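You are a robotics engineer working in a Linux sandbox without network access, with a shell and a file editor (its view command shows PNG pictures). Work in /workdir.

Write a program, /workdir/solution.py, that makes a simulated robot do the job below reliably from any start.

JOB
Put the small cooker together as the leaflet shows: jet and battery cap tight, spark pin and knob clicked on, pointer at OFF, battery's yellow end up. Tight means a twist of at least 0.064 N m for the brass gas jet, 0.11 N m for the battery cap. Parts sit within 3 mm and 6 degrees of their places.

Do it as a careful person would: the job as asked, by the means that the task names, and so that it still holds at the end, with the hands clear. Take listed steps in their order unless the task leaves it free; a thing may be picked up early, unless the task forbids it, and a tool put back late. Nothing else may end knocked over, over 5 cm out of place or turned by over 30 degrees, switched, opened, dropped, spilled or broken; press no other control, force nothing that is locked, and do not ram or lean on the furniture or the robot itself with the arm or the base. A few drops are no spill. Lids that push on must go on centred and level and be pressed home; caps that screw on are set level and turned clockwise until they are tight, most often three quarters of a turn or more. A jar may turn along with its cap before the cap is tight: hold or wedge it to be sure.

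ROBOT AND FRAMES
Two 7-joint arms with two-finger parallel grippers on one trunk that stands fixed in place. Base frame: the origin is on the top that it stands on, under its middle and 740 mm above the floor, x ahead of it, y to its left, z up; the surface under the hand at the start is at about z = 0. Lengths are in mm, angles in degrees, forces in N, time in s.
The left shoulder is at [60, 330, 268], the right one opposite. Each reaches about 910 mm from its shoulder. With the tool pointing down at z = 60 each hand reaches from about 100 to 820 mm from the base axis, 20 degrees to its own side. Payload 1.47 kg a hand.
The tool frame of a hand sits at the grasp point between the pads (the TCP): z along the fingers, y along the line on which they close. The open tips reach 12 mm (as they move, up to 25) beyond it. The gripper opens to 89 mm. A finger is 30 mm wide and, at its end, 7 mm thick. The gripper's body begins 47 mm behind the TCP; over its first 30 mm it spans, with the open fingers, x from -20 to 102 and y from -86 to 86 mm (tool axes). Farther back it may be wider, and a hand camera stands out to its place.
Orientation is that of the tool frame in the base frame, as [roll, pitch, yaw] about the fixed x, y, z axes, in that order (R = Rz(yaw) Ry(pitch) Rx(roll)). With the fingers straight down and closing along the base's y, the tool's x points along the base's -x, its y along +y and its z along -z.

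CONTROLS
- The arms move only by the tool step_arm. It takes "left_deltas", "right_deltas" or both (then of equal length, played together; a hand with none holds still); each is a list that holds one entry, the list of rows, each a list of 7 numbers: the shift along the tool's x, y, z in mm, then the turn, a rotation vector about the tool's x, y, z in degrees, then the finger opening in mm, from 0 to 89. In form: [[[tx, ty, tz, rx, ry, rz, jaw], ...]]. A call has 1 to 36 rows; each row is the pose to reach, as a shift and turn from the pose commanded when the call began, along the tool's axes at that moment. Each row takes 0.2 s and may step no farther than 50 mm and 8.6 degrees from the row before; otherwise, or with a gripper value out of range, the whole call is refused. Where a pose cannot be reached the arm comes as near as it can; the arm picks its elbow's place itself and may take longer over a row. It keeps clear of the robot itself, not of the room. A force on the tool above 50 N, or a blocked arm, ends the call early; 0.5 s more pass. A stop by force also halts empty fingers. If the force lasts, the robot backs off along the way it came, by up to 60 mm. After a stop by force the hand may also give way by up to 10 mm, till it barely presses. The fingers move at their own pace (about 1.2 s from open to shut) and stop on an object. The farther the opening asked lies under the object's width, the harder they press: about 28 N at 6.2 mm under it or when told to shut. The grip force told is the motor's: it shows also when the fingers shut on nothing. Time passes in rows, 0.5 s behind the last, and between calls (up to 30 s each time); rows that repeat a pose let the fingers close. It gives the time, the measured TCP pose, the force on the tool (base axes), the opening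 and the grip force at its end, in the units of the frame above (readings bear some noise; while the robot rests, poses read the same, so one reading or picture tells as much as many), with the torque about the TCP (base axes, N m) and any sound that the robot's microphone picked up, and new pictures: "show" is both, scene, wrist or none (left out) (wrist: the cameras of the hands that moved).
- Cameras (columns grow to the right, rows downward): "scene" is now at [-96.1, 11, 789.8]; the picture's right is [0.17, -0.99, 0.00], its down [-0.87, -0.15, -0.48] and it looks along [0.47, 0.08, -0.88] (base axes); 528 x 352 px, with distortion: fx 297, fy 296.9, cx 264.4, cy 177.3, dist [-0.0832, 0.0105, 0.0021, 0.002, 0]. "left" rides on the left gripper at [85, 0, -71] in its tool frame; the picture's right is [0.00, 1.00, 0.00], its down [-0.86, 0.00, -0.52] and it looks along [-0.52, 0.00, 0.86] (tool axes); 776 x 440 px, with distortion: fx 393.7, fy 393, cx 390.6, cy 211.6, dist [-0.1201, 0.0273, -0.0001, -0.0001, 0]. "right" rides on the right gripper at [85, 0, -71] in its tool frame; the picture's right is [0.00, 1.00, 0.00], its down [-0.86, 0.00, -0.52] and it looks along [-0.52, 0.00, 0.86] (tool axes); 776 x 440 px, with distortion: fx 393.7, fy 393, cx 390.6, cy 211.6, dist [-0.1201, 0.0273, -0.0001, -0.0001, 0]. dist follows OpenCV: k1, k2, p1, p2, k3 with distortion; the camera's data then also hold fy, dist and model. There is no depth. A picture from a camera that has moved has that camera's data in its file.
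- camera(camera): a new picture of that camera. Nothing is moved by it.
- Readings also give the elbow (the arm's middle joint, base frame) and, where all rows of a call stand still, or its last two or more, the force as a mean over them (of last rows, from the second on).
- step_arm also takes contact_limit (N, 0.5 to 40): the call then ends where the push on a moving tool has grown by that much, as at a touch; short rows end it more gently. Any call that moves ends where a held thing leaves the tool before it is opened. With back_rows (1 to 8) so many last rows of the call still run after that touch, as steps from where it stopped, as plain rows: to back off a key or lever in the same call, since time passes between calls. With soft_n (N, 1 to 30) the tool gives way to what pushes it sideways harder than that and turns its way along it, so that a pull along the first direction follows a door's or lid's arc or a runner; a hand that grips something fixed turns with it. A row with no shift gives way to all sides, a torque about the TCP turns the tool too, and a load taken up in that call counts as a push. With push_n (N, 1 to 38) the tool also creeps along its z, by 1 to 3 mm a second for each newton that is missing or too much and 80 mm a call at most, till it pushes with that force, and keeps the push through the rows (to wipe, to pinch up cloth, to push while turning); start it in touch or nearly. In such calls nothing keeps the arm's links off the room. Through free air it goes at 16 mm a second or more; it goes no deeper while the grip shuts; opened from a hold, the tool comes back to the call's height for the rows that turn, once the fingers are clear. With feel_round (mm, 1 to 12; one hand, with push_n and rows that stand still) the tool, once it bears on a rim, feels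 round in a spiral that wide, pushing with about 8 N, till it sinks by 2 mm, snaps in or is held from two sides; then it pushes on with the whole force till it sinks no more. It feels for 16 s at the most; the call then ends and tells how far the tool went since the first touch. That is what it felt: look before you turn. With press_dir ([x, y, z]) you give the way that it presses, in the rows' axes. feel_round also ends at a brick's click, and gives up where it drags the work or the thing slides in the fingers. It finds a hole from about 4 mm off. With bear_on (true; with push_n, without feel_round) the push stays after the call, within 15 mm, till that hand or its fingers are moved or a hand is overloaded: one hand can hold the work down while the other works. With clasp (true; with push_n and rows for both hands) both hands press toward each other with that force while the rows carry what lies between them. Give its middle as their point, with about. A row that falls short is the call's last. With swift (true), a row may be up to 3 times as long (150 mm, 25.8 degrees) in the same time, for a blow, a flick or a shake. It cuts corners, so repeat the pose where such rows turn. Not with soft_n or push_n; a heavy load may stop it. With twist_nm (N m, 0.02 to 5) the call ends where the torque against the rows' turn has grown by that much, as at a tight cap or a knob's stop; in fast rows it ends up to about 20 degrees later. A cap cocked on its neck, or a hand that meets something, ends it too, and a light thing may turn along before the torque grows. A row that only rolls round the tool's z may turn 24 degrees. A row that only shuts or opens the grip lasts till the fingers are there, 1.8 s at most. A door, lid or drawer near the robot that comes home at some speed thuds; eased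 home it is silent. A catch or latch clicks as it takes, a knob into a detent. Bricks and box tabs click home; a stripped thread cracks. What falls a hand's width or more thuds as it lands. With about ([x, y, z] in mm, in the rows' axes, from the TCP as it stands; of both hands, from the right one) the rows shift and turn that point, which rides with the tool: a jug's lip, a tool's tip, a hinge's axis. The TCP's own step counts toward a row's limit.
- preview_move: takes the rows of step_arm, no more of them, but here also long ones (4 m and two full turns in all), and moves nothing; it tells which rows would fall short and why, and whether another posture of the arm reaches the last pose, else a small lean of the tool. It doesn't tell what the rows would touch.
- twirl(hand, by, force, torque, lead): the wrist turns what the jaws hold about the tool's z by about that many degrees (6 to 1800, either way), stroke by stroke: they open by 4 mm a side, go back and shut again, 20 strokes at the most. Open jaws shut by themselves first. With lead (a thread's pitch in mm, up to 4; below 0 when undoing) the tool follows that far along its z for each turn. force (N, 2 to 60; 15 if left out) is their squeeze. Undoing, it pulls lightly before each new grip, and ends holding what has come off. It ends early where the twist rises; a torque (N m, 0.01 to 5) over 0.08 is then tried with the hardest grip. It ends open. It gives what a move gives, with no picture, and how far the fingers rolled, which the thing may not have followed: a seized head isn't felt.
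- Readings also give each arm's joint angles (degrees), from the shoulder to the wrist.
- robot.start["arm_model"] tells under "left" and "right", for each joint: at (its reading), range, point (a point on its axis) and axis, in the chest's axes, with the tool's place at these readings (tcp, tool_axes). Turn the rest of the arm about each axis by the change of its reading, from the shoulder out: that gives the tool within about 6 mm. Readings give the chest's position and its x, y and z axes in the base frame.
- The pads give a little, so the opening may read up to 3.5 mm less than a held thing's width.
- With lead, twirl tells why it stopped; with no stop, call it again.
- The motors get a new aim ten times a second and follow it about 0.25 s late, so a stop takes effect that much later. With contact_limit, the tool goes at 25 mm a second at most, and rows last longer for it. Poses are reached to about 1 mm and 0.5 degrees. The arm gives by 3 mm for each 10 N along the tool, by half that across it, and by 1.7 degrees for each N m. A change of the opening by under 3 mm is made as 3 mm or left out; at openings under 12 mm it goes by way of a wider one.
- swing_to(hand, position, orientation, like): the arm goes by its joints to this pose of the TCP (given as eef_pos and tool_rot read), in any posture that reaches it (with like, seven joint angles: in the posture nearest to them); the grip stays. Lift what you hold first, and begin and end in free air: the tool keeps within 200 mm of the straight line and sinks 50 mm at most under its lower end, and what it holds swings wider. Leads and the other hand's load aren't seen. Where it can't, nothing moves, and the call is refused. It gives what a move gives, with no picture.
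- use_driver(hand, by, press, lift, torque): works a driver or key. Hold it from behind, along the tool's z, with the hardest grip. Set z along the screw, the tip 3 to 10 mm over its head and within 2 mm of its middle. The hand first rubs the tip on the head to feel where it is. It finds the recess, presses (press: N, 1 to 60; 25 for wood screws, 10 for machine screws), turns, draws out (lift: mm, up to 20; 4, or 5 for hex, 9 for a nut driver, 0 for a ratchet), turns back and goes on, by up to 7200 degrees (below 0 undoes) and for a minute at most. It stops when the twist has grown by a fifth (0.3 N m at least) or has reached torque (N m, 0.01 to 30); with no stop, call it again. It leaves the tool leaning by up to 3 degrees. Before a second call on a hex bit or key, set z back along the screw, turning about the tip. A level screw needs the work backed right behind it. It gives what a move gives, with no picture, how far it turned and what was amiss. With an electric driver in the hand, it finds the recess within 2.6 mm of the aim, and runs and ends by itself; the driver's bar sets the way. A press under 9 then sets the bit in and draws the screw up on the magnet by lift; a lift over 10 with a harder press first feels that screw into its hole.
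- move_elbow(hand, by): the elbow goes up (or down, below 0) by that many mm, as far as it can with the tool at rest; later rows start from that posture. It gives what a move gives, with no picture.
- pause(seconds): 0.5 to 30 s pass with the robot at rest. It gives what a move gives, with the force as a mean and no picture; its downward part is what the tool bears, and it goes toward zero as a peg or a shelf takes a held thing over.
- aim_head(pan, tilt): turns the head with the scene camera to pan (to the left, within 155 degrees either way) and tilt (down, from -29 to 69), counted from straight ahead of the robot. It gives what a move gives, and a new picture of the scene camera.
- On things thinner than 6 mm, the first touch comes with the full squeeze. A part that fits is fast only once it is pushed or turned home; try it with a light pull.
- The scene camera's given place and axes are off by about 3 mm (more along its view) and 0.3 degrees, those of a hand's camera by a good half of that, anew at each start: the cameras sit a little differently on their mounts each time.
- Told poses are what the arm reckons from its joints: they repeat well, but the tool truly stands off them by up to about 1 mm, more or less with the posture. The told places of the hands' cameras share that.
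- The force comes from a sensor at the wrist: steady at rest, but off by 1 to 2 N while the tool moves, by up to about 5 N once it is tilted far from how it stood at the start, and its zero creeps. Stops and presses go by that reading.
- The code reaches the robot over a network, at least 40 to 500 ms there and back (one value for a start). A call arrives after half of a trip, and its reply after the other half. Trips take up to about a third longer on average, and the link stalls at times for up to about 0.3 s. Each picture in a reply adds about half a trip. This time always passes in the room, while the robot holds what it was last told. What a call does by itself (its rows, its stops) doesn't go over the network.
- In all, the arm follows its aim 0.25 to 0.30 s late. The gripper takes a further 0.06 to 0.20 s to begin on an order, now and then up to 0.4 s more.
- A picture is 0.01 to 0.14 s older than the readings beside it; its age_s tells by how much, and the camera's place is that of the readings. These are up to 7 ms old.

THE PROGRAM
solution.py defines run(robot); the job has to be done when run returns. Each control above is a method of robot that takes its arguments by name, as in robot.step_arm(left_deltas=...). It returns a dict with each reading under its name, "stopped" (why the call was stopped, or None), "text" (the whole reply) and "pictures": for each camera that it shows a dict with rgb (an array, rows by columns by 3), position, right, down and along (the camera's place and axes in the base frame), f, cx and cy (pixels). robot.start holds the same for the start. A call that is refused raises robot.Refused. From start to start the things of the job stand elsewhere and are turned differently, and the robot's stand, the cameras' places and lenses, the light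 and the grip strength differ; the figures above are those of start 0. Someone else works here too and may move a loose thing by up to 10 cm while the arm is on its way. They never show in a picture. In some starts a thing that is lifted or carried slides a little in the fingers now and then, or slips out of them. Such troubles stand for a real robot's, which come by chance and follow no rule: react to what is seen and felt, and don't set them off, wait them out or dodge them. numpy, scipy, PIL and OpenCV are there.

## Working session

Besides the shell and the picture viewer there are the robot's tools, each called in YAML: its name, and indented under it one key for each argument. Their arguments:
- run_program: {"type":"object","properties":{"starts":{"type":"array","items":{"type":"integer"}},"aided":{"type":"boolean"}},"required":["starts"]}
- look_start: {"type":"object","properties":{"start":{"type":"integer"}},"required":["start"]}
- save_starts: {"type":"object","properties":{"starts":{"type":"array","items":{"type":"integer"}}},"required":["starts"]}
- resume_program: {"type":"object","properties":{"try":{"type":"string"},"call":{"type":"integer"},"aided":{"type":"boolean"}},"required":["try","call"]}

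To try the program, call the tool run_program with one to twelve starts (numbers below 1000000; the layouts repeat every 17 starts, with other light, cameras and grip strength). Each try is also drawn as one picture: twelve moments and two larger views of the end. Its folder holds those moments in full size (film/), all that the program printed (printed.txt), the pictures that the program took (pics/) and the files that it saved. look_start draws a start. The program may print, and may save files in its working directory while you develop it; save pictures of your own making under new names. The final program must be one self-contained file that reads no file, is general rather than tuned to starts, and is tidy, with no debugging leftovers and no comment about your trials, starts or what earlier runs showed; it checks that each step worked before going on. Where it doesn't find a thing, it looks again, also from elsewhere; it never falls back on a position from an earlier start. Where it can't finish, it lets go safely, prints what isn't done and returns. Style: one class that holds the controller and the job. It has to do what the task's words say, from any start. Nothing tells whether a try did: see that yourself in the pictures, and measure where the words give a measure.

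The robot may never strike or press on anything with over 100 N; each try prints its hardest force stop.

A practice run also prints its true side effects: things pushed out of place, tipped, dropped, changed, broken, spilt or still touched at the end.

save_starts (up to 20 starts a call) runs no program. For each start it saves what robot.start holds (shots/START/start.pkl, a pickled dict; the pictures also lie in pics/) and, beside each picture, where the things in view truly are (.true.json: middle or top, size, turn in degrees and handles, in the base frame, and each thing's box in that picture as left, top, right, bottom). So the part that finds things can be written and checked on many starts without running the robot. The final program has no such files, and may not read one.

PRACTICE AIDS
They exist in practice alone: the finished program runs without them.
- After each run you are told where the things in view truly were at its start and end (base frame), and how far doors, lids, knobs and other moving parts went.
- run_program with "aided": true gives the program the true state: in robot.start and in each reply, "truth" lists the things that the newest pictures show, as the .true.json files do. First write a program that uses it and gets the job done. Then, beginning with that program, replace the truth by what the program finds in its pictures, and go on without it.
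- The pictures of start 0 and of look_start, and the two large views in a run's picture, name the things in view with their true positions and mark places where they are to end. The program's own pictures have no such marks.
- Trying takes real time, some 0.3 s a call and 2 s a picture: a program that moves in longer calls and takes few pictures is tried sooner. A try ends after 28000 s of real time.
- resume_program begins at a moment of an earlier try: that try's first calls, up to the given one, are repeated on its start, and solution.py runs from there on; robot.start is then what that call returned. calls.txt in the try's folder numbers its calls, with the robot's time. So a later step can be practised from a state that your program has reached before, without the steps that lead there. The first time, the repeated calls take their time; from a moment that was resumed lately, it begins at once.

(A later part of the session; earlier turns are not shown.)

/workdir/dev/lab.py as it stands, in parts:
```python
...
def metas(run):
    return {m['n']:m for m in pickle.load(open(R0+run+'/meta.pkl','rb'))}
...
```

```bash
cd /workdir/dev; cat p_job.py
```

```text
    # ------------------------------------------------------------ finding things

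    def look(self, hand):
        picture = self.robot.camera(camera=hand)['pictures'][hand]
        return make_view(picture, hand, self.pose(hand), self.mounts[hand], self.state[hand + '_width'])

    def look_down(self, viewpoints):
        """Views straight down from the points that a camera gets to."""
        views = []
        for x, y, z in viewpoints:
            hand, y = HANDS[int(y < 0)], max(y, self.wall + 100)
            tools = [pose_of([x, y, z], turn(2, yaw) @ DOWNWARD) @ inv(self.mounts[hand]) for yaw in (0, 25, -25, 90, -90, 180)]
            self.make_room(hand, y)
            if self.visit(hand, tools[:3]) or self.visit(hand, tools[3:]):
                self.move(hand, jaw=OPEN, rest=1)
                views.append(self.look(hand))
        return views

    def around(self, *names):
        """The placed shapes of all things but these."""
        return [(SHAPES[name], T) for name, T in self.places.items() if name not in names]

    def spots(self, name, low, high):
        """The spots of a rectangle at which a thing may stand, on the table, in a tray or on the deck."""
        low, high = np.maximum(low, (-30, self.wall)), np.minimum(high, (self.front, self.left_end))
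        spots = grid(low, high, SHAPES[name].core.step)
        for foot, radius in [(np.array([-20, 0, 0]), 55)] + [(arm.shoulder, 75) for arm in self.arms.values()]:
            spots = spots[norm((spots - foot)[:, :2]) > radius]
        if name in STEPS:
            for under, middle, half, height in FLOORS:
                if under in self.places:
                    spots[np.all(np.abs(carry(inv(self.places[under]), spots)[:, :2] - middle) < half, axis=1), 2] = height
        return spots

    def believable(self, name, rate, T, views):
        """Whether a rating is good enough, and no thing that looks alike suits the place better."""
        lead = rate - LEAST_RATING[name]
        rivals = [rival for kin in LOOKALIKES if name in kin for rival in kin if rival != name and rival not in self.done]
        return lead > 0 and not any(
            other - LEAST_RATING[rival] > lead for rival in rivals
            for other, _ in search(SHAPES[rival], views, T[:3, 3] + NEARBY, 1.5, self.around(name, rival), 1))

    def note(self, name, T):
        """Keeps a thing's place; the parts that are in go along with the body."""
        if name == 'body' and self.done:
            for part in self.done:
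                self.places[part] = T @ inv(self.last_seen['body']) @ self.places[part]
        self.places[name] = self.last_seen[name] = T

    def recognise(self, names, views, low=(-1000, -1000), high=(1000, 1000)):
        """Searches views for things; tells whether all of them are known then."""
        views = [SimpleNamespace(**vars(view)) for view in views]
        for s, T in self.around(*(self.done if 'body' in names else ())):
            wipe(views, s, T)
        for name in names:
            s, spots = SHAPES[name], self.spots(name, low, high)
            if name not in self.places and len(spots) and views:
                for rate, T in search(s, views, spots, s.core.step, self.around(*(self.done if name == 'body' else ()))):
                    if self.believable(name, rate, T, views):
                        self.note(name, T)
                        wipe(views, s, T)
                        break
        return all(name in self.places for name in names)

    def seek(self, name):
        """Looks for a thing: where it was last, then all over the table, then from closer by."""
        if name in self.places:
            return
        x, y = self.last_seen.get(name, self.places.get('tray', np.eye(4)))[:2, 3]
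        closer = sorted((v for v in CLOSE_LOOKS if self.wall - 60 < v[1] < self.left_end), key=lambda v: abs(v[1] - y))
        rounds = [[(np.clip(x + dx, 200, 440), y + dy, 340) for dx, dy in ((0, 40), (90, -40))], SURVEY]
        for viewpoints in rounds + [closer[k:k + 4] for k in range(0, len(closer), 4)]:
            missing = [each for each in SHAPES if each not in self.places]
            self.recognise(missing, self.look_down(viewpoints))
            if name in self.places:
                return
        raise RuntimeError('the %s is not to be found' % name)

    def follow(self, name, views):
        """Fits a thing anew to close views; tells whether it is still about where it was, else searches them for it."""
        s, was = SHAPES[name], self.places[name]
        others = self.around(name) if name != 'body' else [(SHAPES[part], self.places[part]) for part in self.done]
        T = refine(s, was, views, others, 2.5)
        found = [(rating(s, T, views, others) + 0.03, T)]
        if name != 'body':
            found += search(s, views, was[:3, 3] + NEARBY, 1.5, others, 1)
        rate, T = max(found, key=lambda f: f[0])
        if self.believable(name, rate, T, views):
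            self.note(name, T)
            return True
        del self.places[name]
        self.recognise([name], views[-1:], was[:2, 3] - 130, was[:2, 3] + 130)
        return False

    def calibrate(self, hand):
        """Finds how a camera sits on its hand, from views of the well all around."""
        for _ in range(3):
            self.seek('body')
            s, body, views = SHAPES['body'], self.places['body'], []
            self.make_room(hand, body[1, 3])
            for height, rolls in ((150, (-135, -45, 45, 135)), (260, (120, 0, -120))):
                above = [pose_of(at_height(body[:3, 3], height), upright(yaw)) for yaw in range(0, 360, 45)]
                _, q = min((self.stance(hand, [tool]) for tool in above), key=lambda way: way[0])
                for roll in rolls if q is not None else ():
                    if self.clearance(hand, np.r_[q[:6], roll]) > 0 and self.travel(hand, np.r_[q[:6], roll]):
                        self.move(hand, jaw=OPEN, rest=1)
                        views.append(self.look(hand))
            if len(views) > 3:
                body, shift = fit(s, body, views, [5, 5, 0.5, 0.2, 0.2, 2], reaches=(12, 8, 6, 4, 2.5, 1.5, 1.5), mount=(2.5, 0.25))
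                for view in views:
                    view.camera = view.camera @ shift
                if rating(s, body, views) > 0.5:
                    self.mounts[hand] = self.mounts[hand] @ shift
                    self.note('body', pose_of(at_height(body[:3, 3], 0), turn(2, bearing(body[:, 0]))))
                    return
            del self.places['body']
        raise RuntimeError('the %s camera gives no steady view of the body' % hand)

    def survey(self):
        """Calibrates the cameras and finds the things, the ends of the table and the room ahead."""
        views = self.look_down(SURVEY)
        self.recognise(['body'], views)
        for hand in reversed(HANDS):
            self.calibrate(hand)
        for view in views:
            view.camera = view.tool @ self.mounts[view.hand]
        self.recognise(TRAYS, views)
        x, y, _ = np.vstack([carry(T, s.points) for s, T in self.around()]).T
        if all(tray in self.places for tray in TRAYS):
            self.front = x.max() + 20
            self.wall = table_end(views, np.arange(min(y.min() - 30, -420), -1000, -2))
            self.left_end = table_end(views, np.arange(max(y.max() + 30, 450), 1000, 2))
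        self.recognise(list(SHAPES), views)
        for name in STEPS:
            self.seek(name)

    # ------------------------------------------------------------ planning a step

    def seat(self, name):
        return self.places['body'] @ STEPS[name].seat

    def crowding(self, name, tool, margin):
        """Cost of how near the fingers come to other things at a pose."""
        step, cost = STEPS[name], 0
        for s, T in self.around(name):
            if norm(carry(T, s.middle) - tool[:3, 3]) < s.radius + 160:
                gap = hand_gap(tool, step.width, step.opening, carry(T, s.points))
                cost += 8 * max(0, 6 - gap) ** 2 + UNFIT * (gap < margin)
        return cost

    def ways(self, hand, name, place, hold, period, margin=-0.5, coming=None):
        """(cost, posture above) pairs with which a hand comes down on a place of a part that it holds so."""
        found = []
        for tool in tools_for(place, hold, period):
            cost = self.crowding(name, tool, margin)
            if cost < UNFIT:
                strain, q = self.stance(hand, [raised(tool, max(70, CARRY - place[2, 3])), tool], coming)
                if strain < UNFIT:
                    found.append((cost + strain, q))
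        return found

    def plan(self, name, margin):
        """The hand, hold and ways down that suit best both for taking a part and for putting it in."""
        step, best = STEPS[name], (UNFIT, None)
        for rank, hold in enumerate(step.holds):
            for hand in HANDS:
                takes = self.ways(hand, name, self.places[name], hold, SHAPES[name].period or 15, margin)
                puts = self.ways(hand, name, self.seat(name), hold, step.period) if takes else []
                if puts:
                    costs, ends = (np.array(column) for column in zip(*puts))
                    extra = 8 * abs(hold[0, 3]) + 0.1 * rank
                    takes = [(cost + extra + np.min(costs + change(q, ends)) + change(self.joints(hand), q) / 3, q) for cost, q in takes]
                    best = min(best, (min(cost for cost, _ in takes), (hand, hold, takes)), key=lambda b: b[0])
        return best[1]

    def nearest_tool(self, hand, place, hold, period):
        """The pose for a part's place that turns the hand least."""
        return max(tools_for(place, hold, period), key=lambda tool: np.sum(tool[:3, :3] * self.aim[hand][:3, :3]))

    # ------------------------------------------------------------ taking a part

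    def holds(self, hand, name):
        return abs(self.state[hand + '_width'] - STEPS[name].width) < 3

    def withdraw(self, hand, jaw=None):
        """Opens the fingers and rises to a height at which the hand can travel."""
        if jaw is not None:
            self.move(hand, jaw=jaw, rest=1)
        self.aim[hand] = self.pose(hand)
        if self.aim[hand][2, 3] < 175:
            self.lift(hand, 20, step=10)
            self.lift(hand, max(20, 190 - self.aim[hand][2, 3]), rest=1)

    def grip(self, hand, name, hold, margin):
        """Comes down on a part from above it, looking on the way, and grips it; gives its pose in the tool frame."""
        step, s, views = STEPS[name], SHAPES[name], []
        self.move(hand, jaw=max(step.opening, 50), rest=1)
        for stage in range(3):
            views.append(self.look(hand))
            if not self.follow(name, views):
                return None
            tool = self.nearest_tool(hand, self.places[name], hold, s.period or 15)
            if self.crowding(name, tool, margin - 0.7) >= UNFIT:
                return None
            if stage == 0:
                clear = max(62, self.places[name][2, 3] + s.height + 12) - (tool[2, 3] - tip_reach(step.width))
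                arrived = self.settle(hand, tool @ pose_of([0, 0, -clear]), jaw=step.opening)
            elif stage == 1:
                across = tool @ pose_of([0, 0, -clear])
                arrived = norm((across - self.aim[hand])[:3, 3]) < 2 or self.move(hand, across)
                arrived = arrived and self.settle(hand, tool, step=5, contact_limit=6)
            else:
                arrived = norm((tool - self.pose(hand))[:2, 3]) < 1.2 or self.settle(hand, tool, step=2, contact_limit=6)
            if not arrived:
                return None
        x, _, z = (inv(self.pose(hand)) @ tool)[:3, 3]
        self.move(hand, jaw=0, rest=2)
        return pose_of([x, 0, z]) @ hold if self.holds(hand, name) else None

    def shove(self, name):
        """Draws a flat part out of a corner with the shut finger tips."""
        s, T = SHAPES[name], self.places[name]
        if s.height > s.radius / 2:
            return
        hand = HANDS[int(T[1, 3] < 0)]
        points = np.vstack([carry(P, each.points) for each, P in self.around(name)])
        yaw = max(range(0, 360, 15), key=lambda yaw: norm((points - T[:3, 3] - 25 * heading(yaw))[:, :2]).min())
        top = T[:3, 3] + 0.55 * s.radius * heading(yaw) + [0, 0, s.height + tip_reach(0)]
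        tools = [pose_of(top, upright(yaw + roll)) for roll in (90, -90, 45, -45, 135, -135)]
        self.make_room(hand, T[1, 3])
        if self.go(hand, [self.stance(hand, [raised(tool, 130), tool], self.joints(hand)) for tool in tools]):
            tool = pose_of(top, self.aim[hand][:3, :3])
            self.settle(hand, raised(tool, 50), jaw=0)
            self.move(hand, raised(tool, -3), step=3, contact_limit=3)
            if abs(self.pose(hand)[2, 3] - top[2]) < 4:
                self.move(hand, pose_of(25 * heading(yaw)) @ self.aim[hand], step=3, push_n=3)
                self.note(name, pose_of(25 * heading(yaw)) @ T)
            self.withdraw(hand)
            self.move(hand, jaw=OPEN, rest=1)
            self.follow(name, [self.look(hand)])

    # ------------------------------------------------------------ putting a part in

    def in_hand(self, name, held, view):
        """A held part's pose in the tool frame as a view shows it; from then on it hides what lies behind it."""
        s, tool = SHAPES[name], view.tool
        spots = carry(tool, grid((-12, -12), (12, 12), 1.2)[:, [0, 2, 1]])
        placings = [pose_of([0, 0, 0], tool[:3, :3] @ turn(1, lean)) @ held for lean in np.arange(-24, 25, 3)]
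        guesses = [(0.05, tool @ held)]
        guesses += [(0, pose_of(spot) @ placings[k]) for k, spot in peaks(scan(s, [view], spots, placings, 1.2), spots, 1, 1)]
        found = []
        for bonus, T in guesses:
            T = fit(s, T, [view], [0.6, 0.3, 0.8, 0.5, 1.5, 0.5], frame=tool[:3, :3])[0]
            found.append((rating(s, T, [view]) + bonus, T))
        T = max(found, key=lambda f: f[0])[1]
        view.covers.append((s, T))
        return inv(tool) @ T

    def seen_seat(self, name, views):
        """A part's seat, from close views of what takes it."""
        step, body = STEPS[name], self.places['body']
        others = [(DECK_SHAPE, body)] + [(SHAPES[part], self.places[part]) for part in self.done if part != step.base]
        s, T = (SOCKETS[step.base], body) if step.base in SOCKETS else (SHAPES[step.base], self.places[step.base])
        T = refine(s, T, views, others, 2, rise=0.6)
        return pose_of(at_height(T[:3, 3], 0), body[:3, :3]) @ step.seat

    def line_up(self, hand, name, held):
        """Carries a part over its seat; gives its pose in the tool frame and the tool's pose with the part at home."""
        step, views = STEPS[name], []
        self.make_room(hand, self.seat(name)[1, 3])
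        if not self.go(hand, self.ways(hand, name, self.seat(name), held, step.period, coming=self.joints(hand))):
            return held, None
        self.move(hand, rest=1)
        for stage in range(2):
            if not self.holds(hand, name):
                return held, None
            views.append(self.look(hand))
            held = self.in_hand(name, held, views[-1])
            if not self.follow('body', views):
                return held, None
            tool = self.nearest_tool(hand, self.seen_seat(name, views), held, step.period)
            if not self.settle(hand, raised(tool, step.rim - step.seated + (24, 4)[stage]), step=(15, 4)[stage], contact_limit=8):
                return held, None
        return held, tool

    def enter(self, hand, name, held, tool, zero):
        """Lowers a part until it has found its way, trying closely around where it meets something."""
        step = STEPS[name]
        for shift in FEEL_PATTERN:
            there = pose_of(shift) @ tool
            if norm(shift):
                self.lift(hand, 2.5, step=2.5)
                self.settle(hand, raised(there, self.pose(hand)[2, 3] - there[2, 3]))
            self.lift(hand, there[2, 3] - 3 - self.pose(hand)[2, 3], step=1.5, contact_limit=2.5 + 2 * (name == 'pot stand'))
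            if self.holds(hand, name) and (self.pose(hand) @ held)[2, 3] > step.entered:
                self.push(hand, 4, zero)
            if not self.holds(hand, name):
                return False
            if (self.pose(hand) @ held)[2, 3] < step.entered:
                return True
        return False

    def click_on(self, hand, step, zero):
        """Presses a part home, until it withstands a light pull."""
        for force in (step.click, step.click + 8):
            self.push(hand, force, zero, rows=12)
            self.lift(hand, 2.2, step=1, rest=2)
            fast = self.support(hand) < zero - 2.5
            self.lift(hand, -2.2, step=1, rest=1)
            if fast:
                return True
        return False

    def screw_on(self, hand, step, held):
        """Turns a part clockwise until the wrist feels the twist that makes it tight."""
        part = self.pose(hand) @ held
        centred = pose_of(at_height(part[:3, 3], part[2, 3] + step.holds[0][2, 3]), upright(bearing(-self.aim[hand][:, 0])))
        if norm(held[:2, 3]) > 1.2 or tilt_of(inv(step.holds[0]) @ held) > 2.5:
            self.move(hand, jaw=step.opening, rest=1)
            self.settle(hand, centred, step=3, spin=3)
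        for _ in range(6):
            free = self.call('twirl', hand=hand, by=360, lead=step.lead, torque=0.8 * step.twist, force=22)
            self.aim[hand], self.jaw[hand] = self.pose(hand), self.state[hand + '_width']
            if free:
                continue
            self.move(hand, rest=2)
            zero = self.twist(hand)
            self.move(hand, jaw=0, rest=2)
            for _ in range(20):
                self.move(hand, self.aim[hand] @ spun(2), rest=2)
                if self.twist(hand) - zero > step.twist:
                    return True
            self.move(hand, jaw=step.opening, rest=1)
            self.move(hand, self.aim[hand] @ spun(-40))
        return False

    def put_back(self, hand, name, held):
        """Sets a part down where it was taken from."""
        place = self.last_seen[name]
        self.lift(hand, max(0, CARRY - (self.pose(hand) @ held)[2, 3]), step=10)
        period = SHAPES[name].period or 15
        if self.go(hand, self.ways(hand, name, place, held, period, coming=self.joints(hand))):
            tool = self.nearest_tool(hand, place, held, period)
            self.move(hand, raised(tool, 60))
            self.move(hand, raised(tool, -4), step=3, contact_limit=4)
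        else:
            self.lift(hand, -CARRY - 10, step=5, contact_limit=4)

    def put_in(self, hand, name, held):
        """Lifts a gripped part, brings it to its seat and makes it fast; tells whether that felt right."""
        step, taken = STEPS[name], self.places.pop(name)
        zero = self.support(hand)
        entered = (step.click or step.lead) and norm((taken - self.seat(name))[:3, 3]) < step.entered - step.seated
        if not entered:
            self.lift(hand, 16, step=4, contact_limit=10)
            self.move(hand, raised(self.nearest_tool(hand, pose_of(taken[:3, 3], spun(bearing(taken[:, 0]))[:3, :3]), held, 360),
                                   max(70, CARRY - taken[2, 3])), step=20)
        for _ in range(3):
            if entered or not self.holds(hand, name):
                break
            held, tool = self.line_up(hand, name, held)
            zero = self.support(hand)
            entered = tool is not None and self.enter(hand, name, held, tool, zero)
            if 'body' not in self.places:
                break
            if not entered:
                self.lift(hand, max(0, CARRY - (self.pose(hand) @ held)[2, 3]), step=10)
        if not self.holds(hand, name):
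            self.last_seen[name] = self.pose(hand)
            return False
        if not entered:
            self.put_back(hand, name, held)
        self.note(name, self.pose(hand) @ held)
        if not entered:
            return False
        fast = self.click_on(hand, step, zero) if step.click else self.screw_on(hand, step, held) if step.lead else True
        if fast:
            self.note(name, self.seat(name))
        return fast

    def is_home(self, name):
        """Whether a part was last seen within the limits of its place."""
        off = inv(self.seat(name)) @ self.places[name]
        turned = abs(wrap(bearing(off[:, 0]), SHAPES[name].period)) if name in ('knob', 'pot stand') else 0
        return norm(off[:2, 3]) < 2.6 and abs(off[2, 3]) < 2 and tilt_of(off) < 4 and turned < 4.5

    def assemble(self, name):
        """One step of the leaflet, tried until the part is felt to be fast and seen to be in its place."""
        step, margin = STEPS[name], 0.8
        for _ in range(8):
            self.seek('body')
            self.seek(name)
            plan = self.plan(name, margin)
            if plan is None:
                self.shove(name)
                margin = 0.8
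                continue
            hand, hold, ways = plan
            self.make_room(hand, [self.places[name][1, 3], self.seat(name)[1, 3]])
            held = self.grip(hand, name, hold, margin) if self.go(hand, ways) else None
            if held is None:
                margin += 1.5 * bool(self.state['stopped'])
                self.withdraw(hand, step.opening)
                continue
            fast = self.put_in(hand, name, held)
            self.withdraw(hand, step.opening)
            if name in self.places and 'body' in self.places:
                self.move(hand, jaw=OPEN, rest=1)
                views = [self.look(hand)]
                if self.follow(name, views) and fast and self.is_home(name):
                    self.done.append(name)
                    return
        raise RuntimeError('the %s would not go into its place' % name)

    def work(self):
        try:
            self.survey()
            for name in STEPS:
                self.assemble(name)
        except (RuntimeError, self.robot.Refused) as trouble:
            print('Stopped: %s. Not done: %s.' % (trouble, ', '.join(name for name in STEPS if name not in self.done)))
        for hand in HANDS:
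            self.withdraw(hand)
            self.park(hand)


def run(robot):
    Cooker(robot).work()
```

```bash
cd /workdir/dev; cat debug.py lab.py pv ed.py; ls ../runs | tail -10
```

```text
# ======== development wrapper (not part of the final program)
import pickle, time, os, traceback
np.set_printoptions(precision=1, suppress=True, linewidth=200)
TRUE_NAMES = {'body': 'small cooker body', 'jet': 'brass gas jet', 'flame ring': 'brass flame ring', 'crown': 'burner crown', 'collar': 'knob collar', 'knob': 'flame knob', 'battery': 'ignition battery', 'pot stand': 'round pot stand'}
LOG = open('log.txt', 'w')
def log(*a): print(*a, file=LOG, flush=True)
def six(T): return np.r_[T[:3, 3], Rotation.from_matrix(T[:3, :3]).as_rotvec(degrees=True)]
class Proxy:
    def __init__(s, robot, n): s.r, s.n, s.Refused, s.start, s.truth, s.fresh = robot, n, robot.Refused, robot.start, {}, set()
    def __getattr__(s, k):
        def f(**kw):
            try: o = getattr(s.r, k)(**kw)
            except s.r.Refused as e: s.n += 1; log('   refused', s.n, k, str(e)[:90]); raise
            s.n += 1
            if k == 'camera': s.truth = {t['name']: t for t in o.get('truth') or []}; return o
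            h = kw.get('hand') or ('left' if 'left_deltas' in kw else 'right')
            opts = {a: b for a, b in kw.items() if a not in ('left_deltas', 'right_deltas', 'hand', 'position', 'orientation', 'like')}
            R = Rotation.from_euler('xyz', o[h + '_tool_rot'], degrees=True).as_matrix()
            log('   #%d t%.0f %s %s' % (s.n, o['t'], h[0], k[:5]), np.array(o[h + '_eef_pos']), 'yaw%.0f tilt%.0f' % (bearing(-R[:, 0]), np.degrees(np.arccos(-R[2, 2]))), 'F', np.array(o[h + '_force']), 'Tz%.2f w%.1f' % (o[h + '_ft_torque'][2], o[h + '_width']),
                opts or '', 'STOP ' + o['stopped'][-70:] if o['stopped'] else '', 'HEARD %s' % o['heard'] if o.get('heard') else '', 'rolled %s' % o['fingers rolled'] if 'fingers rolled' in o else '', np.round(o[h + '_joint angles']).astype(int) if k == 'swing_to' else '')
            return o
        return f
class Debug(Cooker):
    meta = []; cur = ''
    def true(s, name):
        t = s.robot.truth.get(TRUE_NAMES.get(name, name))
        if t:
            R = turn(2, t['yaw'] + 90 * (name == 'knob')); p = at_height(t['centre'], t['foot_top_z'][0])
            return pose_of(p + (R @ [-57.5, 0, 0] if name == 'body' else 0), R), t['tilt']
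    def err(s, name, T):
        t = s.true(name)
        if not t: return ''
        c = carry(T, [0, 0, SHAPES[name].height / 2 * (name != 'body')])
        return 'err %s yaw%.1f truetilt %s' % (np.r_[(c - t[0][:3, 3])[:2], T[2, 3] - t[0][2, 3]], wrap(bearing(T[:, 0]) - bearing(t[0][:, 0]), SHAPES[name].period or 1e-9), t[1])
    def look(s, hand):
        v = super().look(hand); v.n = s.robot.n
        s.meta.append(dict(n=v.n, hand=hand, tool=v.tool, mount=s.mounts[hand], width=s.state[hand + '_width'], cur=s.cur, truth=s.robot.truth, places=dict(s.places), done=list(s.done)))
        pickle.dump(s.meta, open('meta.pkl', 'wb')); log('   #%d look' % v.n); return v
    def believable(s, name, rate, T, views):
        ok = super().believable(name, rate, T, views)
        log('  see', name, '%.2f' % rate, ok, T[:3, 3], 'yaw%.1f tilt%.1f' % (bearing(T[:, 0]), tilt_of(T)), s.err(name, T), [v.n for v in views]); return ok
    def in_hand(s, name, held, view):
        new = super().in_hand(name, held, view); t = s.true(name); view.held = held
        s.meta[-1]['held'] = held
        log('  held', name, new[:3, 3], 'was', held[:3, 3], 'lean', six(new @ inv(held))[3:], s.err(name, view.tool @ new)); return new
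    def seen_seat(s, name, views):
        T = super().seen_seat(name, views); t = s.true('body')
        log('  seat', name, T[:3, 3], 'body-based', s.seat(name)[:3, 3], 'true', (t[0] @ STEPS[name].seat)[:3, 3] if t else ''); return T
    def plan(s, name, margin):
        t = time.time(); p = super().plan(name, margin)
        log('  plan', name, 'margin', margin, None if p is None else (p[0], p[1][:3, 3], 'cost %.0f' % min(c for c, _ in p[2])), '%.1fs' % (time.time() - t)); return p
    def travel(s, hand, goal):
        ok = super().travel(hand, goal)
        if not ok or np.abs(s.joints(hand) - goal).max() > 20: log('  TRAVEL', ok, hand, np.round(goal), np.round(s.joints(hand)))
        return ok
    def calibrate(s, hand):
        m = s.mounts[hand]; super().calibrate(hand); log('  calibrated', hand, np.round(six(inv(m) @ s.mounts[hand]), 2).tolist(), s.err('body', s.places['body']))
    def is_home(s, name):
        ok = super().is_home(name); log('  home', name, ok, six(inv(s.seat(name)) @ s.places[name])); return ok
    def enter(s, hand, name, held, tool, zero):
        n = s.robot.n; ok = super().enter(hand, name, held, tool, zero); log('  enter', name, ok, 'foot %.1f' % (s.pose(hand) @ held)[2, 3], 'calls', s.robot.n - n); s.extra += s.robot.n - n > 1; return ok
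    def grip(s, hand, name, hold, margin):
        s.tries += 1; held = super().grip(hand, name, hold, margin); log('  grip', name, held is not None); return held
    def survey(s):
        if not s.resumed: super().survey(); log('  table', s.wall, s.left_end, s.front)
    def assemble(s, name):
        if name in s.done: return
        if name == STOP_AT: raise RuntimeError('dev stop')
        s.cur = name; s.tries = s.extra = 0; t = time.time()
        pickle.dump((s.robot.n, {k: v for k, v in vars(s).items() if k not in ('robot', 'resumed')}), open('state_%s.pkl' % name.replace(' ', ''), 'wb'))
        log('STEP', name, 'call', s.robot.n, 'real %.0f' % (time.time() - T0))
        super().assemble(name)
        if s.tries > 1 or s.extra: print(name, 'tries', s.tries, 'felt', s.extra)
T0 = time.time()
def run(robot):
    if RESUME:
        n, saved = pickle.load(open(RESUME, 'rb')); c = Debug.__new__(Debug); vars(c).update(saved); c.robot = Proxy(robot, n); c.resumed = True
    else:
        c = Debug(Proxy(robot, 0)); c.resumed = False
    try: c.work()
    except Exception: log(traceback.format_exc()); print(traceback.format_exc()[-600:])
    print('done', len(c.done), 'calls', c.robot.n, 'real %.0f' % (time.time() - T0))
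import pickle, glob, sys, os, time
D='/workdir/dev/'
for f in ('p_head.py','p_kin.py','p_shape.py','p_parts.py','p_see.py'): exec(open(D+f).read())
np.set_printoptions(precision=2, suppress=True, linewidth=170)
R0='/workdir/runs/'
NOM=pose_of([85,0,-71],np.array([[0,1,0],[-0.856,0,-0.517],[-0.517,0,0.856]]).T); NOM[:3,:3]=Rotation.from_matrix(NOM[:3,:3]).as_matrix()
MOUNTS=pickle.load(open(D+'mounts.pkl','rb')) if os.path.exists(D+'mounts.pkl') else {}
NAMES={'body':'small cooker body','jet':'brass gas jet','flame ring':'brass flame ring','crown':'burner crown','collar':'knob collar','knob':'flame knob','battery':'ignition battery','pot stand':'round pot stand'}
def load(n, hand=None, cal=True):
    n=n if n.startswith('/') else R0+n
    d=pickle.load(open(n+'.pkl','rb')); p,R=d['pose']; start=int(n.split('_start')[1].split('/')[0])
    if hand is None:
        b=os.path.basename(n)
        if start==0: hand='right' if (np.array(d['pic']['position'])-p-R@[85,0,-71])[2]<0 else 'left'
        else: hand='left' if any(k in b for k in ('left','sv_0','sv_3','burner','flamering','stand')) else 'right'
    v=make_view(d['pic'],hand,pose_of(p,R),MOUNTS.get((start,hand),NOM) if cal else NOM,d.get('width') or 89)
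    v.name=os.path.basename(n); v.truth={t['name']:t for t in d.get('truth') or []}; v.pic=d['pic']; v.rgb=(v.tone/16)**2-25
    return v
def truth(views,name):
    for v in views[::-1]:
        t=v.truth.get(NAMES.get(name,name))
        if t:
            R=turn(2,t['yaw']+90*(name=='knob')); p=at_height(t['centre'],t['foot_top_z'][0])
            return pose_of(p+(R@[-57.5,0,0] if name=='body' else 0),R)
def crop(v, things, size=420, pad=12, draw=True, others=None, whole=False):
    s,T=things[0]; px=project(v,carry(T,s.points))[0]; px=np.clip(px,0,CANVAS)
    c=(px.min(0)+px.max(0))/2; half=(px.max(0)-px.min(0)).max()/2+pad; k=size/(2*half)
    M=np.array([[k,0,size/2-k*c[0]],[0,k,size/2-k*c[1]]]); sz=(size,size)
    if whole: M=np.eye(3)[:2]*size/900; sz=(size,size*510//900)
    im=cv2.warpAffine(v.rgb[:,:,::-1],M,sz,flags=cv2.INTER_CUBIC); im=(np.clip(im/255,0,1)**0.75*255).astype(np.uint8).copy()
    if draw:
        for s,T in things:
            px=project(v,outline(v,s,T,[t for t in things if t[0] is not s]+(v.covers if others is None else others),2000)[0])[0]
            for q in px@M[:,:2].T+M[:,2]:
                if np.abs(q).max()<5000: cv2.circle(im,tuple(int(x) for x in np.round(q*8)),7,(255,0,255),-1,cv2.LINE_AA,3)
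    cv2.putText(im,v.name,(4,14),0,0.5,(0,0,255),1)
    return im
def sheet(ims,cols,out='/tmp/a.png'):
    ims=list(ims)
    while len(ims)%cols: ims.append(ims[0]*0)
    cv2.imwrite(out,np.vstack([np.hstack(ims[i:i+cols]) for i in range(0,len(ims),cols)]))
def six(T): return np.r_[T[:3,3],Rotation.from_matrix(T[:3,:3]).as_rotvec(degrees=True)]
inv=np.linalg.inv
from scipy.spatial import cKDTree
def dimfit(build,P,groups,loose,mount=(1e-3,1e-3),reaches=(3,2,1.5,1.5,1.5),sd=2,others=lambda g:(),hold=0):
    """groups: list of dict(views,T)"""
    P=dict(P); P0=dict(P); keys=list(P); nk=len(keys); NS=lambda P:build(SimpleNamespace(**P))
    for g in groups: g.setdefault('T0',g['T']); g.setdefault('cams',[v.camera.copy() for v in g['views']]); g['x']=np.zeros(12+3*len(g['views']))
    sd0=sd
    for it,reach in enumerate(reaches):
        sd=1e-4 if it<hold else sd0
        s=NS(P); ds=[]
        for k in keys:
            s2=NS({**P,k:P[k]+1e-3})
            if len(s2.points)!=len(s.points): s2=NS({**P,k:P[k]-1e-3}); sg=-1
            else: sg=1
            ds.append(sg*(s2.points-s.points)*1e3 if len(s2.points)==len(s.points) else np.clip(sg*(s2.points[cKDTree(s2.points).query(s.points)[1]]-s.points)*1e3,-1,1))
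        ds=np.array(ds); tree=cKDTree(s.points); blocks=[]
        for g in groups:
            x=g['x']; T=g['T']=pose_of(g['T0'][:3,3])@nudge(x[:6])@pose_of(np.zeros(3),g['T0'][:3,:3]); R=[];O=[];W=[]
            for k,view in enumerate(g['views']):
                view.camera=pose_of(-x[12+3*k:15+3*k])@g['cams'][k]@nudge(x[6:12])
                pts,ac,ln,off,sure=matches(view,s,T,others(g),reach); c=project(view,pts)[1]
                near=np.c_[ac,-np.sum(ac*c[:,:2],1)/c[:,2]]*view.focal/c[:,2:]; far=near@view.camera[:3,:3].T
                row=np.zeros((len(c),nk+len(x))); i=tree.query(carry(inv(T),pts))[1]
                row[:,:nk]=np.einsum('knj,nj->nk',ds[:,i],far@T[:3,:3]); row[:,nk:nk+12]=np.c_[far,np.cross(pts-T[:3,3],far),-near,np.cross(near,c)]; row[:,nk+12+3*k:nk+15+3*k]=far
                R.append(row);O.append(off);W.append(sure**2*np.minimum(ln,8)/12)
            lo=g.get('loose',loose); sp=np.r_[lo[:3],np.radians(lo[3:]),[mount[0]]*3,[np.radians(mount[1])]*3,[0.25]*3*len(g['views'])]
            blocks.append([np.vstack(R),np.concatenate(O),np.concatenate(W),sp,x,np.zeros(nk+len(x))])
        for scale in np.array([1,.6,.4,.3,.3])*reach:
            H=np.eye(nk)/sd**2; b=-np.array([P[k]-P0[k] for k in keys])/sd**2; keep=[]
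            for R,O,W,sp,x,step in blocks:
                w=W/(scale**2+(O-R@step)**2); A=R.T*w@R; c=R.T@(w*O); D=np.linalg.inv(A[nk:,nk:]+np.diag(sp**-2)); e=c[nk:]-x/sp**2
                H+=A[:nk,:nk]-A[:nk,nk:]@D@A[nk:,:nk]; b+=c[:nk]-A[:nk,nk:]@D@e; keep.append((D,e,A[nk:,:nk]))
            dp=np.linalg.solve(H,b)
            for B,(D,e,A) in zip(blocks,keep): B[5]=np.r_[dp,D@(e-A@dp)]
        for k,d in zip(keys,dp): P[k]+=d
        for B in blocks: B[4]+=B[5][nk:]
    print(' '.join('%s=%.2f(%.2f)'%(k,P[k],e) for k,e in zip(keys,np.sqrt(np.diag(inv(H))))))
    return P,NS(P)
def blank(c,r,z0,z1):
    s=shape(lathe([(0,z0),(r,z0),(r,z1),(0,z1)],at=c)); s.crease[:]=False; s.sides[:]=0; s.quads=s.quads[:1]*0; s.normals=s.normals[:1]; return s
FULL={'jet':'brassgasjet','spark pin':'sparkpin','drip ring':'dripring','collar':'knobcollar','knob':'flameknob','battery':'ignitionbattery','battery cap':'batterycap','burner cup':'burnercup','flame ring':'brassflamering','crown':'burnercrown','pot stand':'roundpotstand'}
import json
def metas(run):
    return {m['n']:m for m in pickle.load(open(R0+run+'/meta.pkl','rb'))}
def got(run,n,mount=None):
    m=metas(run)[n]; ns=sorted(metas(run)); fs=sorted((f[:-4] for f in glob.glob(R0+run+'/pics/*.png') if 'scene' not in f),key=lambda f:int(os.path.basename(f).split('_')[0])); base=fs[len(fs)-len(ns)+ns.index(n)]
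    pic=json.load(open(base+'.json')); pic['rgb']=cv2.imread(base+'.png')[:,:,::-1]
    v=make_view(pic,m['hand'],m['tool'],m['mount'] if mount is None else mount,m['width']); v.name='%s#%d'%(run[:3],n); v.truth=m['truth']; v.rgb=(v.tone/16)**2-25; v.m=m; v.raw=pic['rgb']
    return v
#!/usr/bin/env python3
# pv RUN cols scale n...
import sys; sys.path.insert(0,'/workdir/dev')
from lab import *
run=os.path.basename(glob.glob(R0+sys.argv[1]+'*')[0]); ims=[]
for n in sys.argv[4:]:
    v=got(run,int(n)); im=cv2.resize(v.raw[:,:,::-1],None,fx=float(sys.argv[3]),fy=float(sys.argv[3]),interpolation=cv2.INTER_AREA); cv2.putText(im,v.name,(4,14),0,0.5,(0,0,255),1); ims.append(im)
sheet(ims,int(sys.argv[2]))
def sub(f, *pairs):
    s = open('/workdir/dev/' + f).read()
    for a, b in zip(pairs[::2], pairs[1::2]):
        assert s.count(a) == 1, (s.count(a), a)
        s = s.replace(a, b)
    open('/workdir/dev/' + f, 'w').write(s)
def between(f, a, b, new):
    s = open('/workdir/dev/' + f).read()
    i = s.index(a); j = s.index(b, i) if b else len(s)
    open('/workdir/dev/' + f, 'w').write(s[:i] + new + s[j:])
024_start8
025_start11
025_start13
025_start6
026_start11
027_start5
028_start5
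029_start5
030_start5
031_start5
```

```bash
cd /workdir; ls runs/031_start5 runs/031_start5/pics | head -60; grep -n "" runs/031_start5/log.txt | sed -n 1,110p | cut -c1-230
```

```text
runs/031_start5:
calls.txt
film
film.png
log.txt
meta.pkl
pics
printed.txt
solution.py
state_jet.pkl
state_sparkpin.pkl

runs/031_start5/pics:
091_left.json
091_left.png
096_right.json
096_right.png
098_right.json
098_right.png
100_right.json
100_right.png
108_right.json
108_right.png
110_right.json
110_right.png
112_right.json
112_right.png
120_right.json
120_right.png
122_right.json
122_right.png
144_right.json
144_right.png
148_right.json
148_right.png
150_right.json
150_right.png
152_right.json
152_right.png
162_right.json
162_right.png
164_right.json
164_right.png
185_right.json
185_right.png
190_left.json
190_left.png
192_left.json
192_left.png
194_left.json
194_left.png
201_left.json
201_left.png
203_left.json
203_left.png
313_left.json
313_left.png
317_left.json
317_left.png
319_left.json
1:STEP jet call 71 real 122
2:  plan jet margin 0.8 ('right', array([-0.,  0., 28.]), 'cost 174') 0.7s
3:   #72 t136 l swing [359.7 413.4 300.3] yaw45 tilt0 F [ 0.  -0.5 -0.4] Tz0.00 w88.9     [ -14  -33   -1  135    0   78 -150]
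4:   #73 t138 r swing [ 301.7 -303.2  167.1] yaw-52 tilt0 F [ 0.2  0.  -0.1] Tz0.00 w88.9     [   9  -45   -3  164   -2   61 -119]
5:   #74 t140 r step_ [ 301.9 -303.3  167.4] yaw-52 tilt0 F [ 0.4 -0.1  0.2] Tz0.00 w50.0     
6:   #75 look
7:  see jet 0.69 True [ 302.8 -302.5    2.6] yaw35.0 tilt0.0 err [ 0.8  0.5 -1.4] yaw-0.0 truetilt 0 [75]
8:   #76 t142 r step_ [ 302.3 -302.2   87.3] yaw-55 tilt0 F [0.  0.1 0.1] Tz0.00 w24.1     
9:   #77 look
10:  see jet 0.68 True [ 302.7 -302.7    2.4] yaw34.6 tilt0.0 err [ 0.7  0.3 -1.6] yaw-0.4 truetilt 0 [75, 77]
11:   #78 t147 r step_ [ 302.4 -302.8   30.2] yaw-55 tilt0 F [ 0.2 -0.2  0.2] Tz0.00 w24.1 {'contact_limit': 6}    
12:   #79 look
13:  see jet 0.34 False [ 302.7 -302.8    2.3] yaw34.8 tilt0.0 err [-62.3 -31.8  -1.7] yaw-8.2 truetilt 0 [75, 77, 79]
14:  see jet 0.69 True [ 365.  -271.     2.6] yaw42.8 tilt0.0 err [ 0.  -0.  -1.4] yaw-0.2 truetilt 0 [79]
15:  grip jet False
16:   #80 t149 r step_ [ 302.4 -302.7   30.3] yaw-55 tilt0 F [ 0.3 -0.1  0.2] Tz0.00 w24.1     
17:   #81 t150 r step_ [ 302.  -302.7   50.6] yaw-55 tilt0 F [ 0.3 -0.1 -0.1] Tz0.00 w24.1     
18:   #82 t152 r step_ [ 302.8 -302.6  190.3] yaw-55 tilt0 F [ 0.1 -0.1 -0.2] Tz0.00 w24.1     
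19:  plan jet margin 0.8 ('right', array([-5.,  0., 28.]), 'cost 238') 0.3s
20:   #83 t155 r swing [ 367.2 -266.1  167.9] yaw-107 tilt0 F [ 0.1 -0.1  0.1] Tz-0.01 w24.1     [ 14 -27  -2 153  -1  54 -60]
21:   #84 t157 r step_ [ 367.  -266.3  167.9] yaw-107 tilt0 F [-0.1 -0.1  0.2] Tz-0.01 w50.0     
22:   #85 look
23:  see jet 0.70 True [ 365.1 -270.5    2.5] yaw43.1 tilt0.0 err [ 0.1  0.5 -1.5] yaw0.1 truetilt 0 [85]
24:   #86 t159 r step_ [ 366.7 -265.6   87.1] yaw-107 tilt0 F [0.1 0.  0. ] Tz0.00 w24.1     
25:   #87 look
26:  see jet 0.71 True [ 365.2 -270.7    2.6] yaw42.8 tilt0.0 err [ 0.2  0.3 -1.4] yaw-0.2 truetilt 0 [85, 87]
27:   #88 t164 r step_ [ 367.1 -265.5   30.4] yaw-107 tilt0 F [ 0.1 -0.1  0.1] Tz0.00 w24.1 {'contact_limit': 6}    
28:   #89 look
29:  see jet 0.72 True [ 365.1 -271.2    1.8] yaw43.0 tilt0.0 err [ 0.1 -0.2 -2.2] yaw0.0 truetilt 0 [85, 87, 89]
30:   #90 t166 r step_ [ 367.2 -265.5   30.5] yaw-107 tilt0 F [ 0.4 -0.1  0.1] Tz0.01 w14.8     
31:  grip jet True
32:   #91 t168 r step_ [ 366.8 -265.7   47. ] yaw-107 tilt0 F [ 0.   0.1 -0.2] Tz0.00 w14.8 {'contact_limit': 10}    
33:   #92 t174 r step_ [ 363.  -276.9  168.8] yaw73 tilt0 F [ 0.1 -0.1 -0.1] Tz0.00 w14.8     
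34:   #93 t176 r swing [258.4 109.  168.1] yaw119 tilt0 F [ 0.2  0.3 -0.1] Tz0.01 w14.8     [ 39   7  28 120  -4  54 129]
35:   #94 t178 r step_ [259.2 108.3 168.3] yaw119 tilt0 F [0.1 0.  0.1] Tz0.00 w14.8     
36:   #95 look
37:  held jet [-6.7 -0.  29. ] was [-6.   0.  28.6] lean [-0.  -0.2 -0. ] err [-0.   1.1 -2.6] yaw-0.6 truetilt 0
38:  see body 0.75 True [257.1 112.2  -1.4] yaw-15.5 tilt0.0 err [ 0.7  0.3 -1.4] yaw-0.5 truetilt 0 [95]
39:  seat jet [257.1 112.2  57. ] body-based [257.1 112.2  55.6] true [256.5 111.9  57. ]
40:   #96 t181 r step_ [259.9 106.6 118. ] yaw119 tilt0 F [-0.2  0.1  0.1] Tz0.00 w14.8 {'contact_limit': 8}    
41:   #97 look
42:  held jet [-6.8  0.  29.1] was [-6.7 -0.  29. ] lean [-0.1  0.5  0. ] err [-0.4  0.4 -2.2] yaw-0.6 truetilt 0
43:  see body 0.75 True [257.  112.   -1.4] yaw-15.4 tilt0.0 err [ 0.6  0.1 -1.4] yaw-0.4 truetilt 0 [95, 97]
44:  seat jet [257. 112.  57.] body-based [257.  112.   55.6] true [256.5 111.9  57. ]
45:   #98 t184 r step_ [260.3 106.1  98.3] yaw119 tilt0 F [ 0.1  0.1 -0.2] Tz0.01 w14.8 {'contact_limit': 8}    
46:   #99 t187 r step_ [259.9 106.5  86.5] yaw119 tilt0 F [ 0.4  1.3 -2.2] Tz0.01 w14.8 {'contact_limit': 2.5} STOP ommanded pose now lies on the row's line, as far along as the tool got   
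47:  enter jet True foot 57.4 calls 1
48:   #100 t189 r step_ [260.5 105.6  87.9] yaw119 tilt0 F [0.1 0.  0.1] Tz0.00 w24.1     
49:   #101 t191 r step_ [256.9 111.7  86.3] yaw119 tilt0 F [ 0.1 -0.1  0.1] Tz0.00 w24.1     
50:   #102 t218 r twirl [257.  111.6  85.6] yaw119 tilt0 F [ 0.  -0.1  0.1] Tz0.00 w24.1 {'by': 360, 'lead': 1, 'torque': 0.08000000000000002, 'force': 22}   rolled 360.0 
51:   #103 t246 r twirl [257.1 111.4  84.8] yaw119 tilt0 F [-0.1  0.   0.1] Tz-0.01 w24.1 {'by': 360, 'lead': 1, 'torque': 0.08000000000000002, 'force': 22}   rolled 360.0 
52:   #104 t280 r twirl [256.8 111.8  83.3] yaw-177 tilt1 F [0.  0.1 0. ] Tz-0.01 w24.1 {'by': 360, 'lead': 1, 'torque': 0.08000000000000002, 'force': 22} STOP the twist at the wrist rose to the torque asked for  rolled 311.0 
53:   #105 t282 r step_ [256.8 111.8  83.3] yaw-177 tilt1 F [ 0.   0.  -0.1] Tz0.00 w24.1     
54:   #106 t284 r step_ [256.8 111.8  83.2] yaw-177 tilt1 F [0.  0.1 0. ] Tz-0.02 w14.8     
55:   #107 t285 r step_ [256.8 111.8  83.2] yaw-179 tilt1 F [ 0.1 -0.1  0.2] Tz0.06 w14.8     
56:   #108 t287 r step_ [256.8 111.8  83.2] yaw180 tilt1 F [0.4 0.  0.5] Tz0.06 w14.8     
57:   #109 t288 r step_ [256.7 111.8  83.2] yaw178 tilt1 F [0.  0.2 0.1] Tz0.21 w15.1     
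58:   #110 t290 r step_ [256.7 111.8  83.2] yaw177 tilt1 F [-0.1  0.   0. ] Tz-0.01 w24.5     
59:   #111 t291 r step_ [256.9 111.5 103.7] yaw177 tilt1 F [-0.1  0.  -0.1] Tz-0.01 w24.1     
60:   #112 t293 r step_ [256.1 111.8 190.1] yaw177 tilt1 F [ 0.   0.  -0.1] Tz-0.01 w24.1     
61:   #113 t295 r step_ [256.1 111.9 190.3] yaw177 tilt1 F [0.  0.  0.1] Tz0.00 w88.9     
62:   #114 look
63:  see jet 0.65 True [257.2 111.4  55.4] yaw-27.8 tilt0.0 err [ 0.2 -0.6 -1.6] yaw2.2 truetilt 0 [114]
64:  home jet True [  0.3  -0.5  -0.2  -0.   -0.  -12.4]
65:STEP spark pin call 114 real 330
66:  plan spark pin margin 0.8 ('right', array([-11.5,   0. ,  35.9]), 'cost 495') 0.1s
67:   #115 t298 l swing [360.5 448.6 300.2] yaw45 tilt0 F [ 0.  -1.  -0.7] Tz0.00 w88.9     [ -18  -30   -3  133   -2   77 -155]
68:   #116 t300 r swing [ 364.6 -306.2  175.8] yaw75 tilt0 F [-0.3  0.1  0.1] Tz0.00 w88.9     [  6 -30  -1 153  -1  56 110]
69:   #117 t301 r step_ [ 365.1 -306.   176. ] yaw75 tilt0 F [-0.1  0.2  0.1] Tz-0.01 w50.0     
70:   #118 look
71:  see spark pin 0.48 True [ 372.3 -297.4    3.9] yaw-0.0 tilt0.0 err [ 0.3 -0.4 -0.1] yaw0.0 truetilt 0 [118]
72:   #119 t304 r step_ [ 369.  -308.7   86.8] yaw75 tilt0 F [ 0.2 -0.1  0.4] Tz0.00 w16.9     
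73:   #120 look
74:  see spark pin 0.63 True [ 372.4 -296.8    2.7] yaw-0.0 tilt0.0 err [ 0.4  0.2 -1.3] yaw-0.0 truetilt 0 [118, 120]
75:   #121 t308 r step_ [ 369.  -308.1   38.3] yaw75 tilt0 F [0.2 0.2 0.3] Tz0.00 w16.9 {'contact_limit': 6}    
76:   #122 look
77:  see spark pin 0.62 True [ 372.7 -295.9    1.4] yaw0.0 tilt0.0 err [ 0.7  1.1 -2.6] yaw0.0 truetilt 0 [118, 120, 122]
78:   #123 t310 r step_ [ 369.9 -306.9   37.4] yaw75 tilt0 F [0.  0.  0.2] Tz0.00 w16.9 {'contact_limit': 6}    
79:   #124 t312 r step_ [ 369.9 -306.9   37.4] yaw75 tilt0 F [0.3 0.  0.1] Tz0.00 w11.5     
80:  grip spark pin True
81:   #125 t314 r step_ [ 370.1 -306.8   53.6] yaw75 tilt0 F [ 0.   0.  -0.2] Tz-0.02 w11.5 {'contact_limit': 10}    
82:   #126 t317 r step_ [ 361.7 -295.9  175.9] yaw0 tilt0 F [ 0.3 -0.2  0.1] Tz0.00 w11.5     
83:   refused 127 swing_to it found no way there; nothing moved
84:   #128 t319 r swing [379.6 -76.9 201.8] yaw39 tilt5 F [ 0.  -0.1  0. ] Tz0.00 w11.5     [ 27 -10   9 133   8  57 173]
85:   #129 t321 r swing [262.9 137.8 176.3] yaw75 tilt0 F [0.1 0.1 0.1] Tz0.00 w11.5     [ 70  11  -4 113   1  57 172]
86:   #130 t322 r step_ [264.3 137.4 175.9] yaw75 tilt0 F [ 0.2 -0.1 -0.1] Tz0.00 w11.5     
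87:   #131 look
88:  held spark pin [10.1 -0.  49.6] was [-11.3   0.   36. ] lean [ 0.  14.7 -0. ] err [ -3.9 -14.1 -15.7] yaw-0.0 truetilt 0
89:  see body 0.76 True [257.  111.6  -1.2] yaw-15.3 tilt0.0 err [ 0.6  0.8 -1.2] yaw-0.3 truetilt 0 [131]
90:  seat spark pin [266.9 147.5  50. ] body-based [266.8 147.5  48.8] true [266.1 146.8  50. ]
91:   #132 t326 r step_ [265.9 144.6 136.6] yaw74 tilt15 F [0.  0.1 0. ] Tz0.01 w11.5 {'contact_limit': 8}    
92:   #133 look
93:  held spark pin [10.1 -0.  49.7] was [10.1 -0.  49.6] lean [ 0.1 -0.2 -0. ] err [ -2.3  -9.8 -19. ] yaw0.0 truetilt 15
94:  see body 0.74 True [257.  111.8  -1.3] yaw-15.4 tilt0.0 err [ 0.5  0.9 -1.3] yaw-0.4 truetilt 0 [131, 133]
95:  seat spark pin [266.8 147.7  50. ] body-based [266.8 147.7  48.7] true [266.1 146.8  50. ]
96:   #134 t329 r step_ [266.3 145.2 116.4] yaw74 tilt15 F [0.  0.  0.4] Tz0.01 w11.5 {'contact_limit': 8}    
97:   #135 t332 r step_ [265.8 145.1 105.6] yaw74 tilt15 F [ 0.  -0.1  0.6] Tz0.01 w11.5 {'contact_limit': 2.5} STOP ommanded pose now lies on the row's line, as far along as the tool got   
98:  enter spark pin True foot 55.0 calls 1
99:   #136 t335 r step_ [267.4 149.7 101.3] yaw74 tilt15 F [-2.8 -7.3 17.4] Tz0.01 w11.5 {'push_n': 20}    
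100:   #137 t337 r step_ [267.4 149.8 101.3] yaw74 tilt15 F [-0.5 -1.9  8.2] Tz0.02 w11.5     
101:   #138 t339 r step_ [267.4 149.8 101.4] yaw74 tilt15 F [1.  1.2 2.9] Tz0.01 w11.5     
102:   #139 t340 r step_ [267.4 149.8 101.4] yaw74 tilt15 F [1.5 2.3 1.1] Tz0.01 w11.5     
103:   #140 t342 r step_ [267.5 149.8 101.6] yaw74 tilt15 F [ 1.1  3.5 -1.7] Tz0.01 w11.5     
104:   #141 t344 r step_ [267.4 149.8 101.5] yaw74 tilt15 F [1.6 2.8 0.8] Tz0.00 w11.5     
105:   #142 t347 r step_ [267.5 150.1 101.3] yaw74 tilt14 F [ -6.8 -17.4  26.9] Tz0.02 w11.5 {'push_n': 28}    
106:   #143 t349 r step_ [267.5 150.1 101.3] yaw74 tilt14 F [ -4.2 -11.4  16.1] Tz0.02 w11.5     
107:   #144 t351 r step_ [267.5 150.4 101.5] yaw74 tilt14 F [-1.1 -4.6  4.8] Tz0.00 w11.5     
108:   #145 t352 r step_ [268.2 151.2 101.6] yaw74 tilt14 F [0.2 0.1 0.4] Tz0.01 w11.5     
109:   #146 t354 r step_ [267.7 151.1 103.6] yaw74 tilt14 F [0.1 0.1 0. ] Tz0.00 w11.5     
110:   #147 t356 r step_ [267.8 151.  102.3] yaw74 tilt14 F [ 0.2  0.  -0.1] Tz0.01 w11.5     
```

View /workdir/start0/pics/000_scene.png

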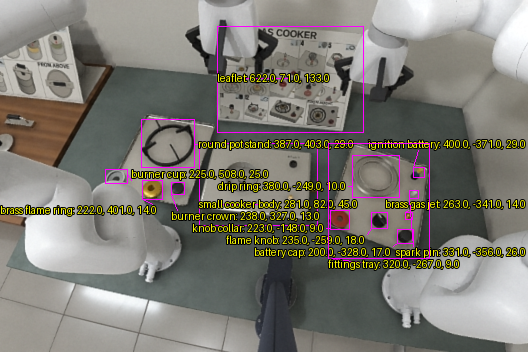

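```bash
cd /workdir/dev; ls ../runs/031_start5/pics | wc -l; python3 -c "
from lab import *
print(sorted(metas('031_start5')))"; ls ../runs/031_start5/pics | grep png | tr '\n' ' '; ./pv 031 2 0.9 122 131 133 97
```

```text
100
[75, 77, 79, 85, 87, 89, 95, 97, 114, 118, 120, 122, 131, 133, 152, 156, 158, 160, 166, 168, 272, 275, 277, 279, 285, 287, 300, 303, 307, 310, 334, 339, 342, 345, 348, 351, 354, 358, 361, 364, 367, 371, 374, 377, 380, 383, 386, 389, 392]
091_left.png 096_right.png 098_right.png 100_right.png 108_right.png 110_right.png 112_right.png 120_right.png 122_right.png 144_right.png 148_right.png 150_right.png 152_right.png 162_right.png 164_right.png 185_right.png 190_left.png 192_left.png 194_left.png 201_left.png 203_left.png 313_left.png 317_left.png 319_left.png 321_left.png 327_left.png 329_left.png 343_left.png 346_left.png 351_left.png 354_left.png 379_left.png 384_left.png 387_left.png 390_left.png 394_left.png 397_left.png 400_left.png 404_right.png 407_right.png 410_right.png 413_right.png 418_left.png 421_left.png 424_left.png 427_left.png 430_left.png 433_left.png 437_left.png 440_left.png 
```

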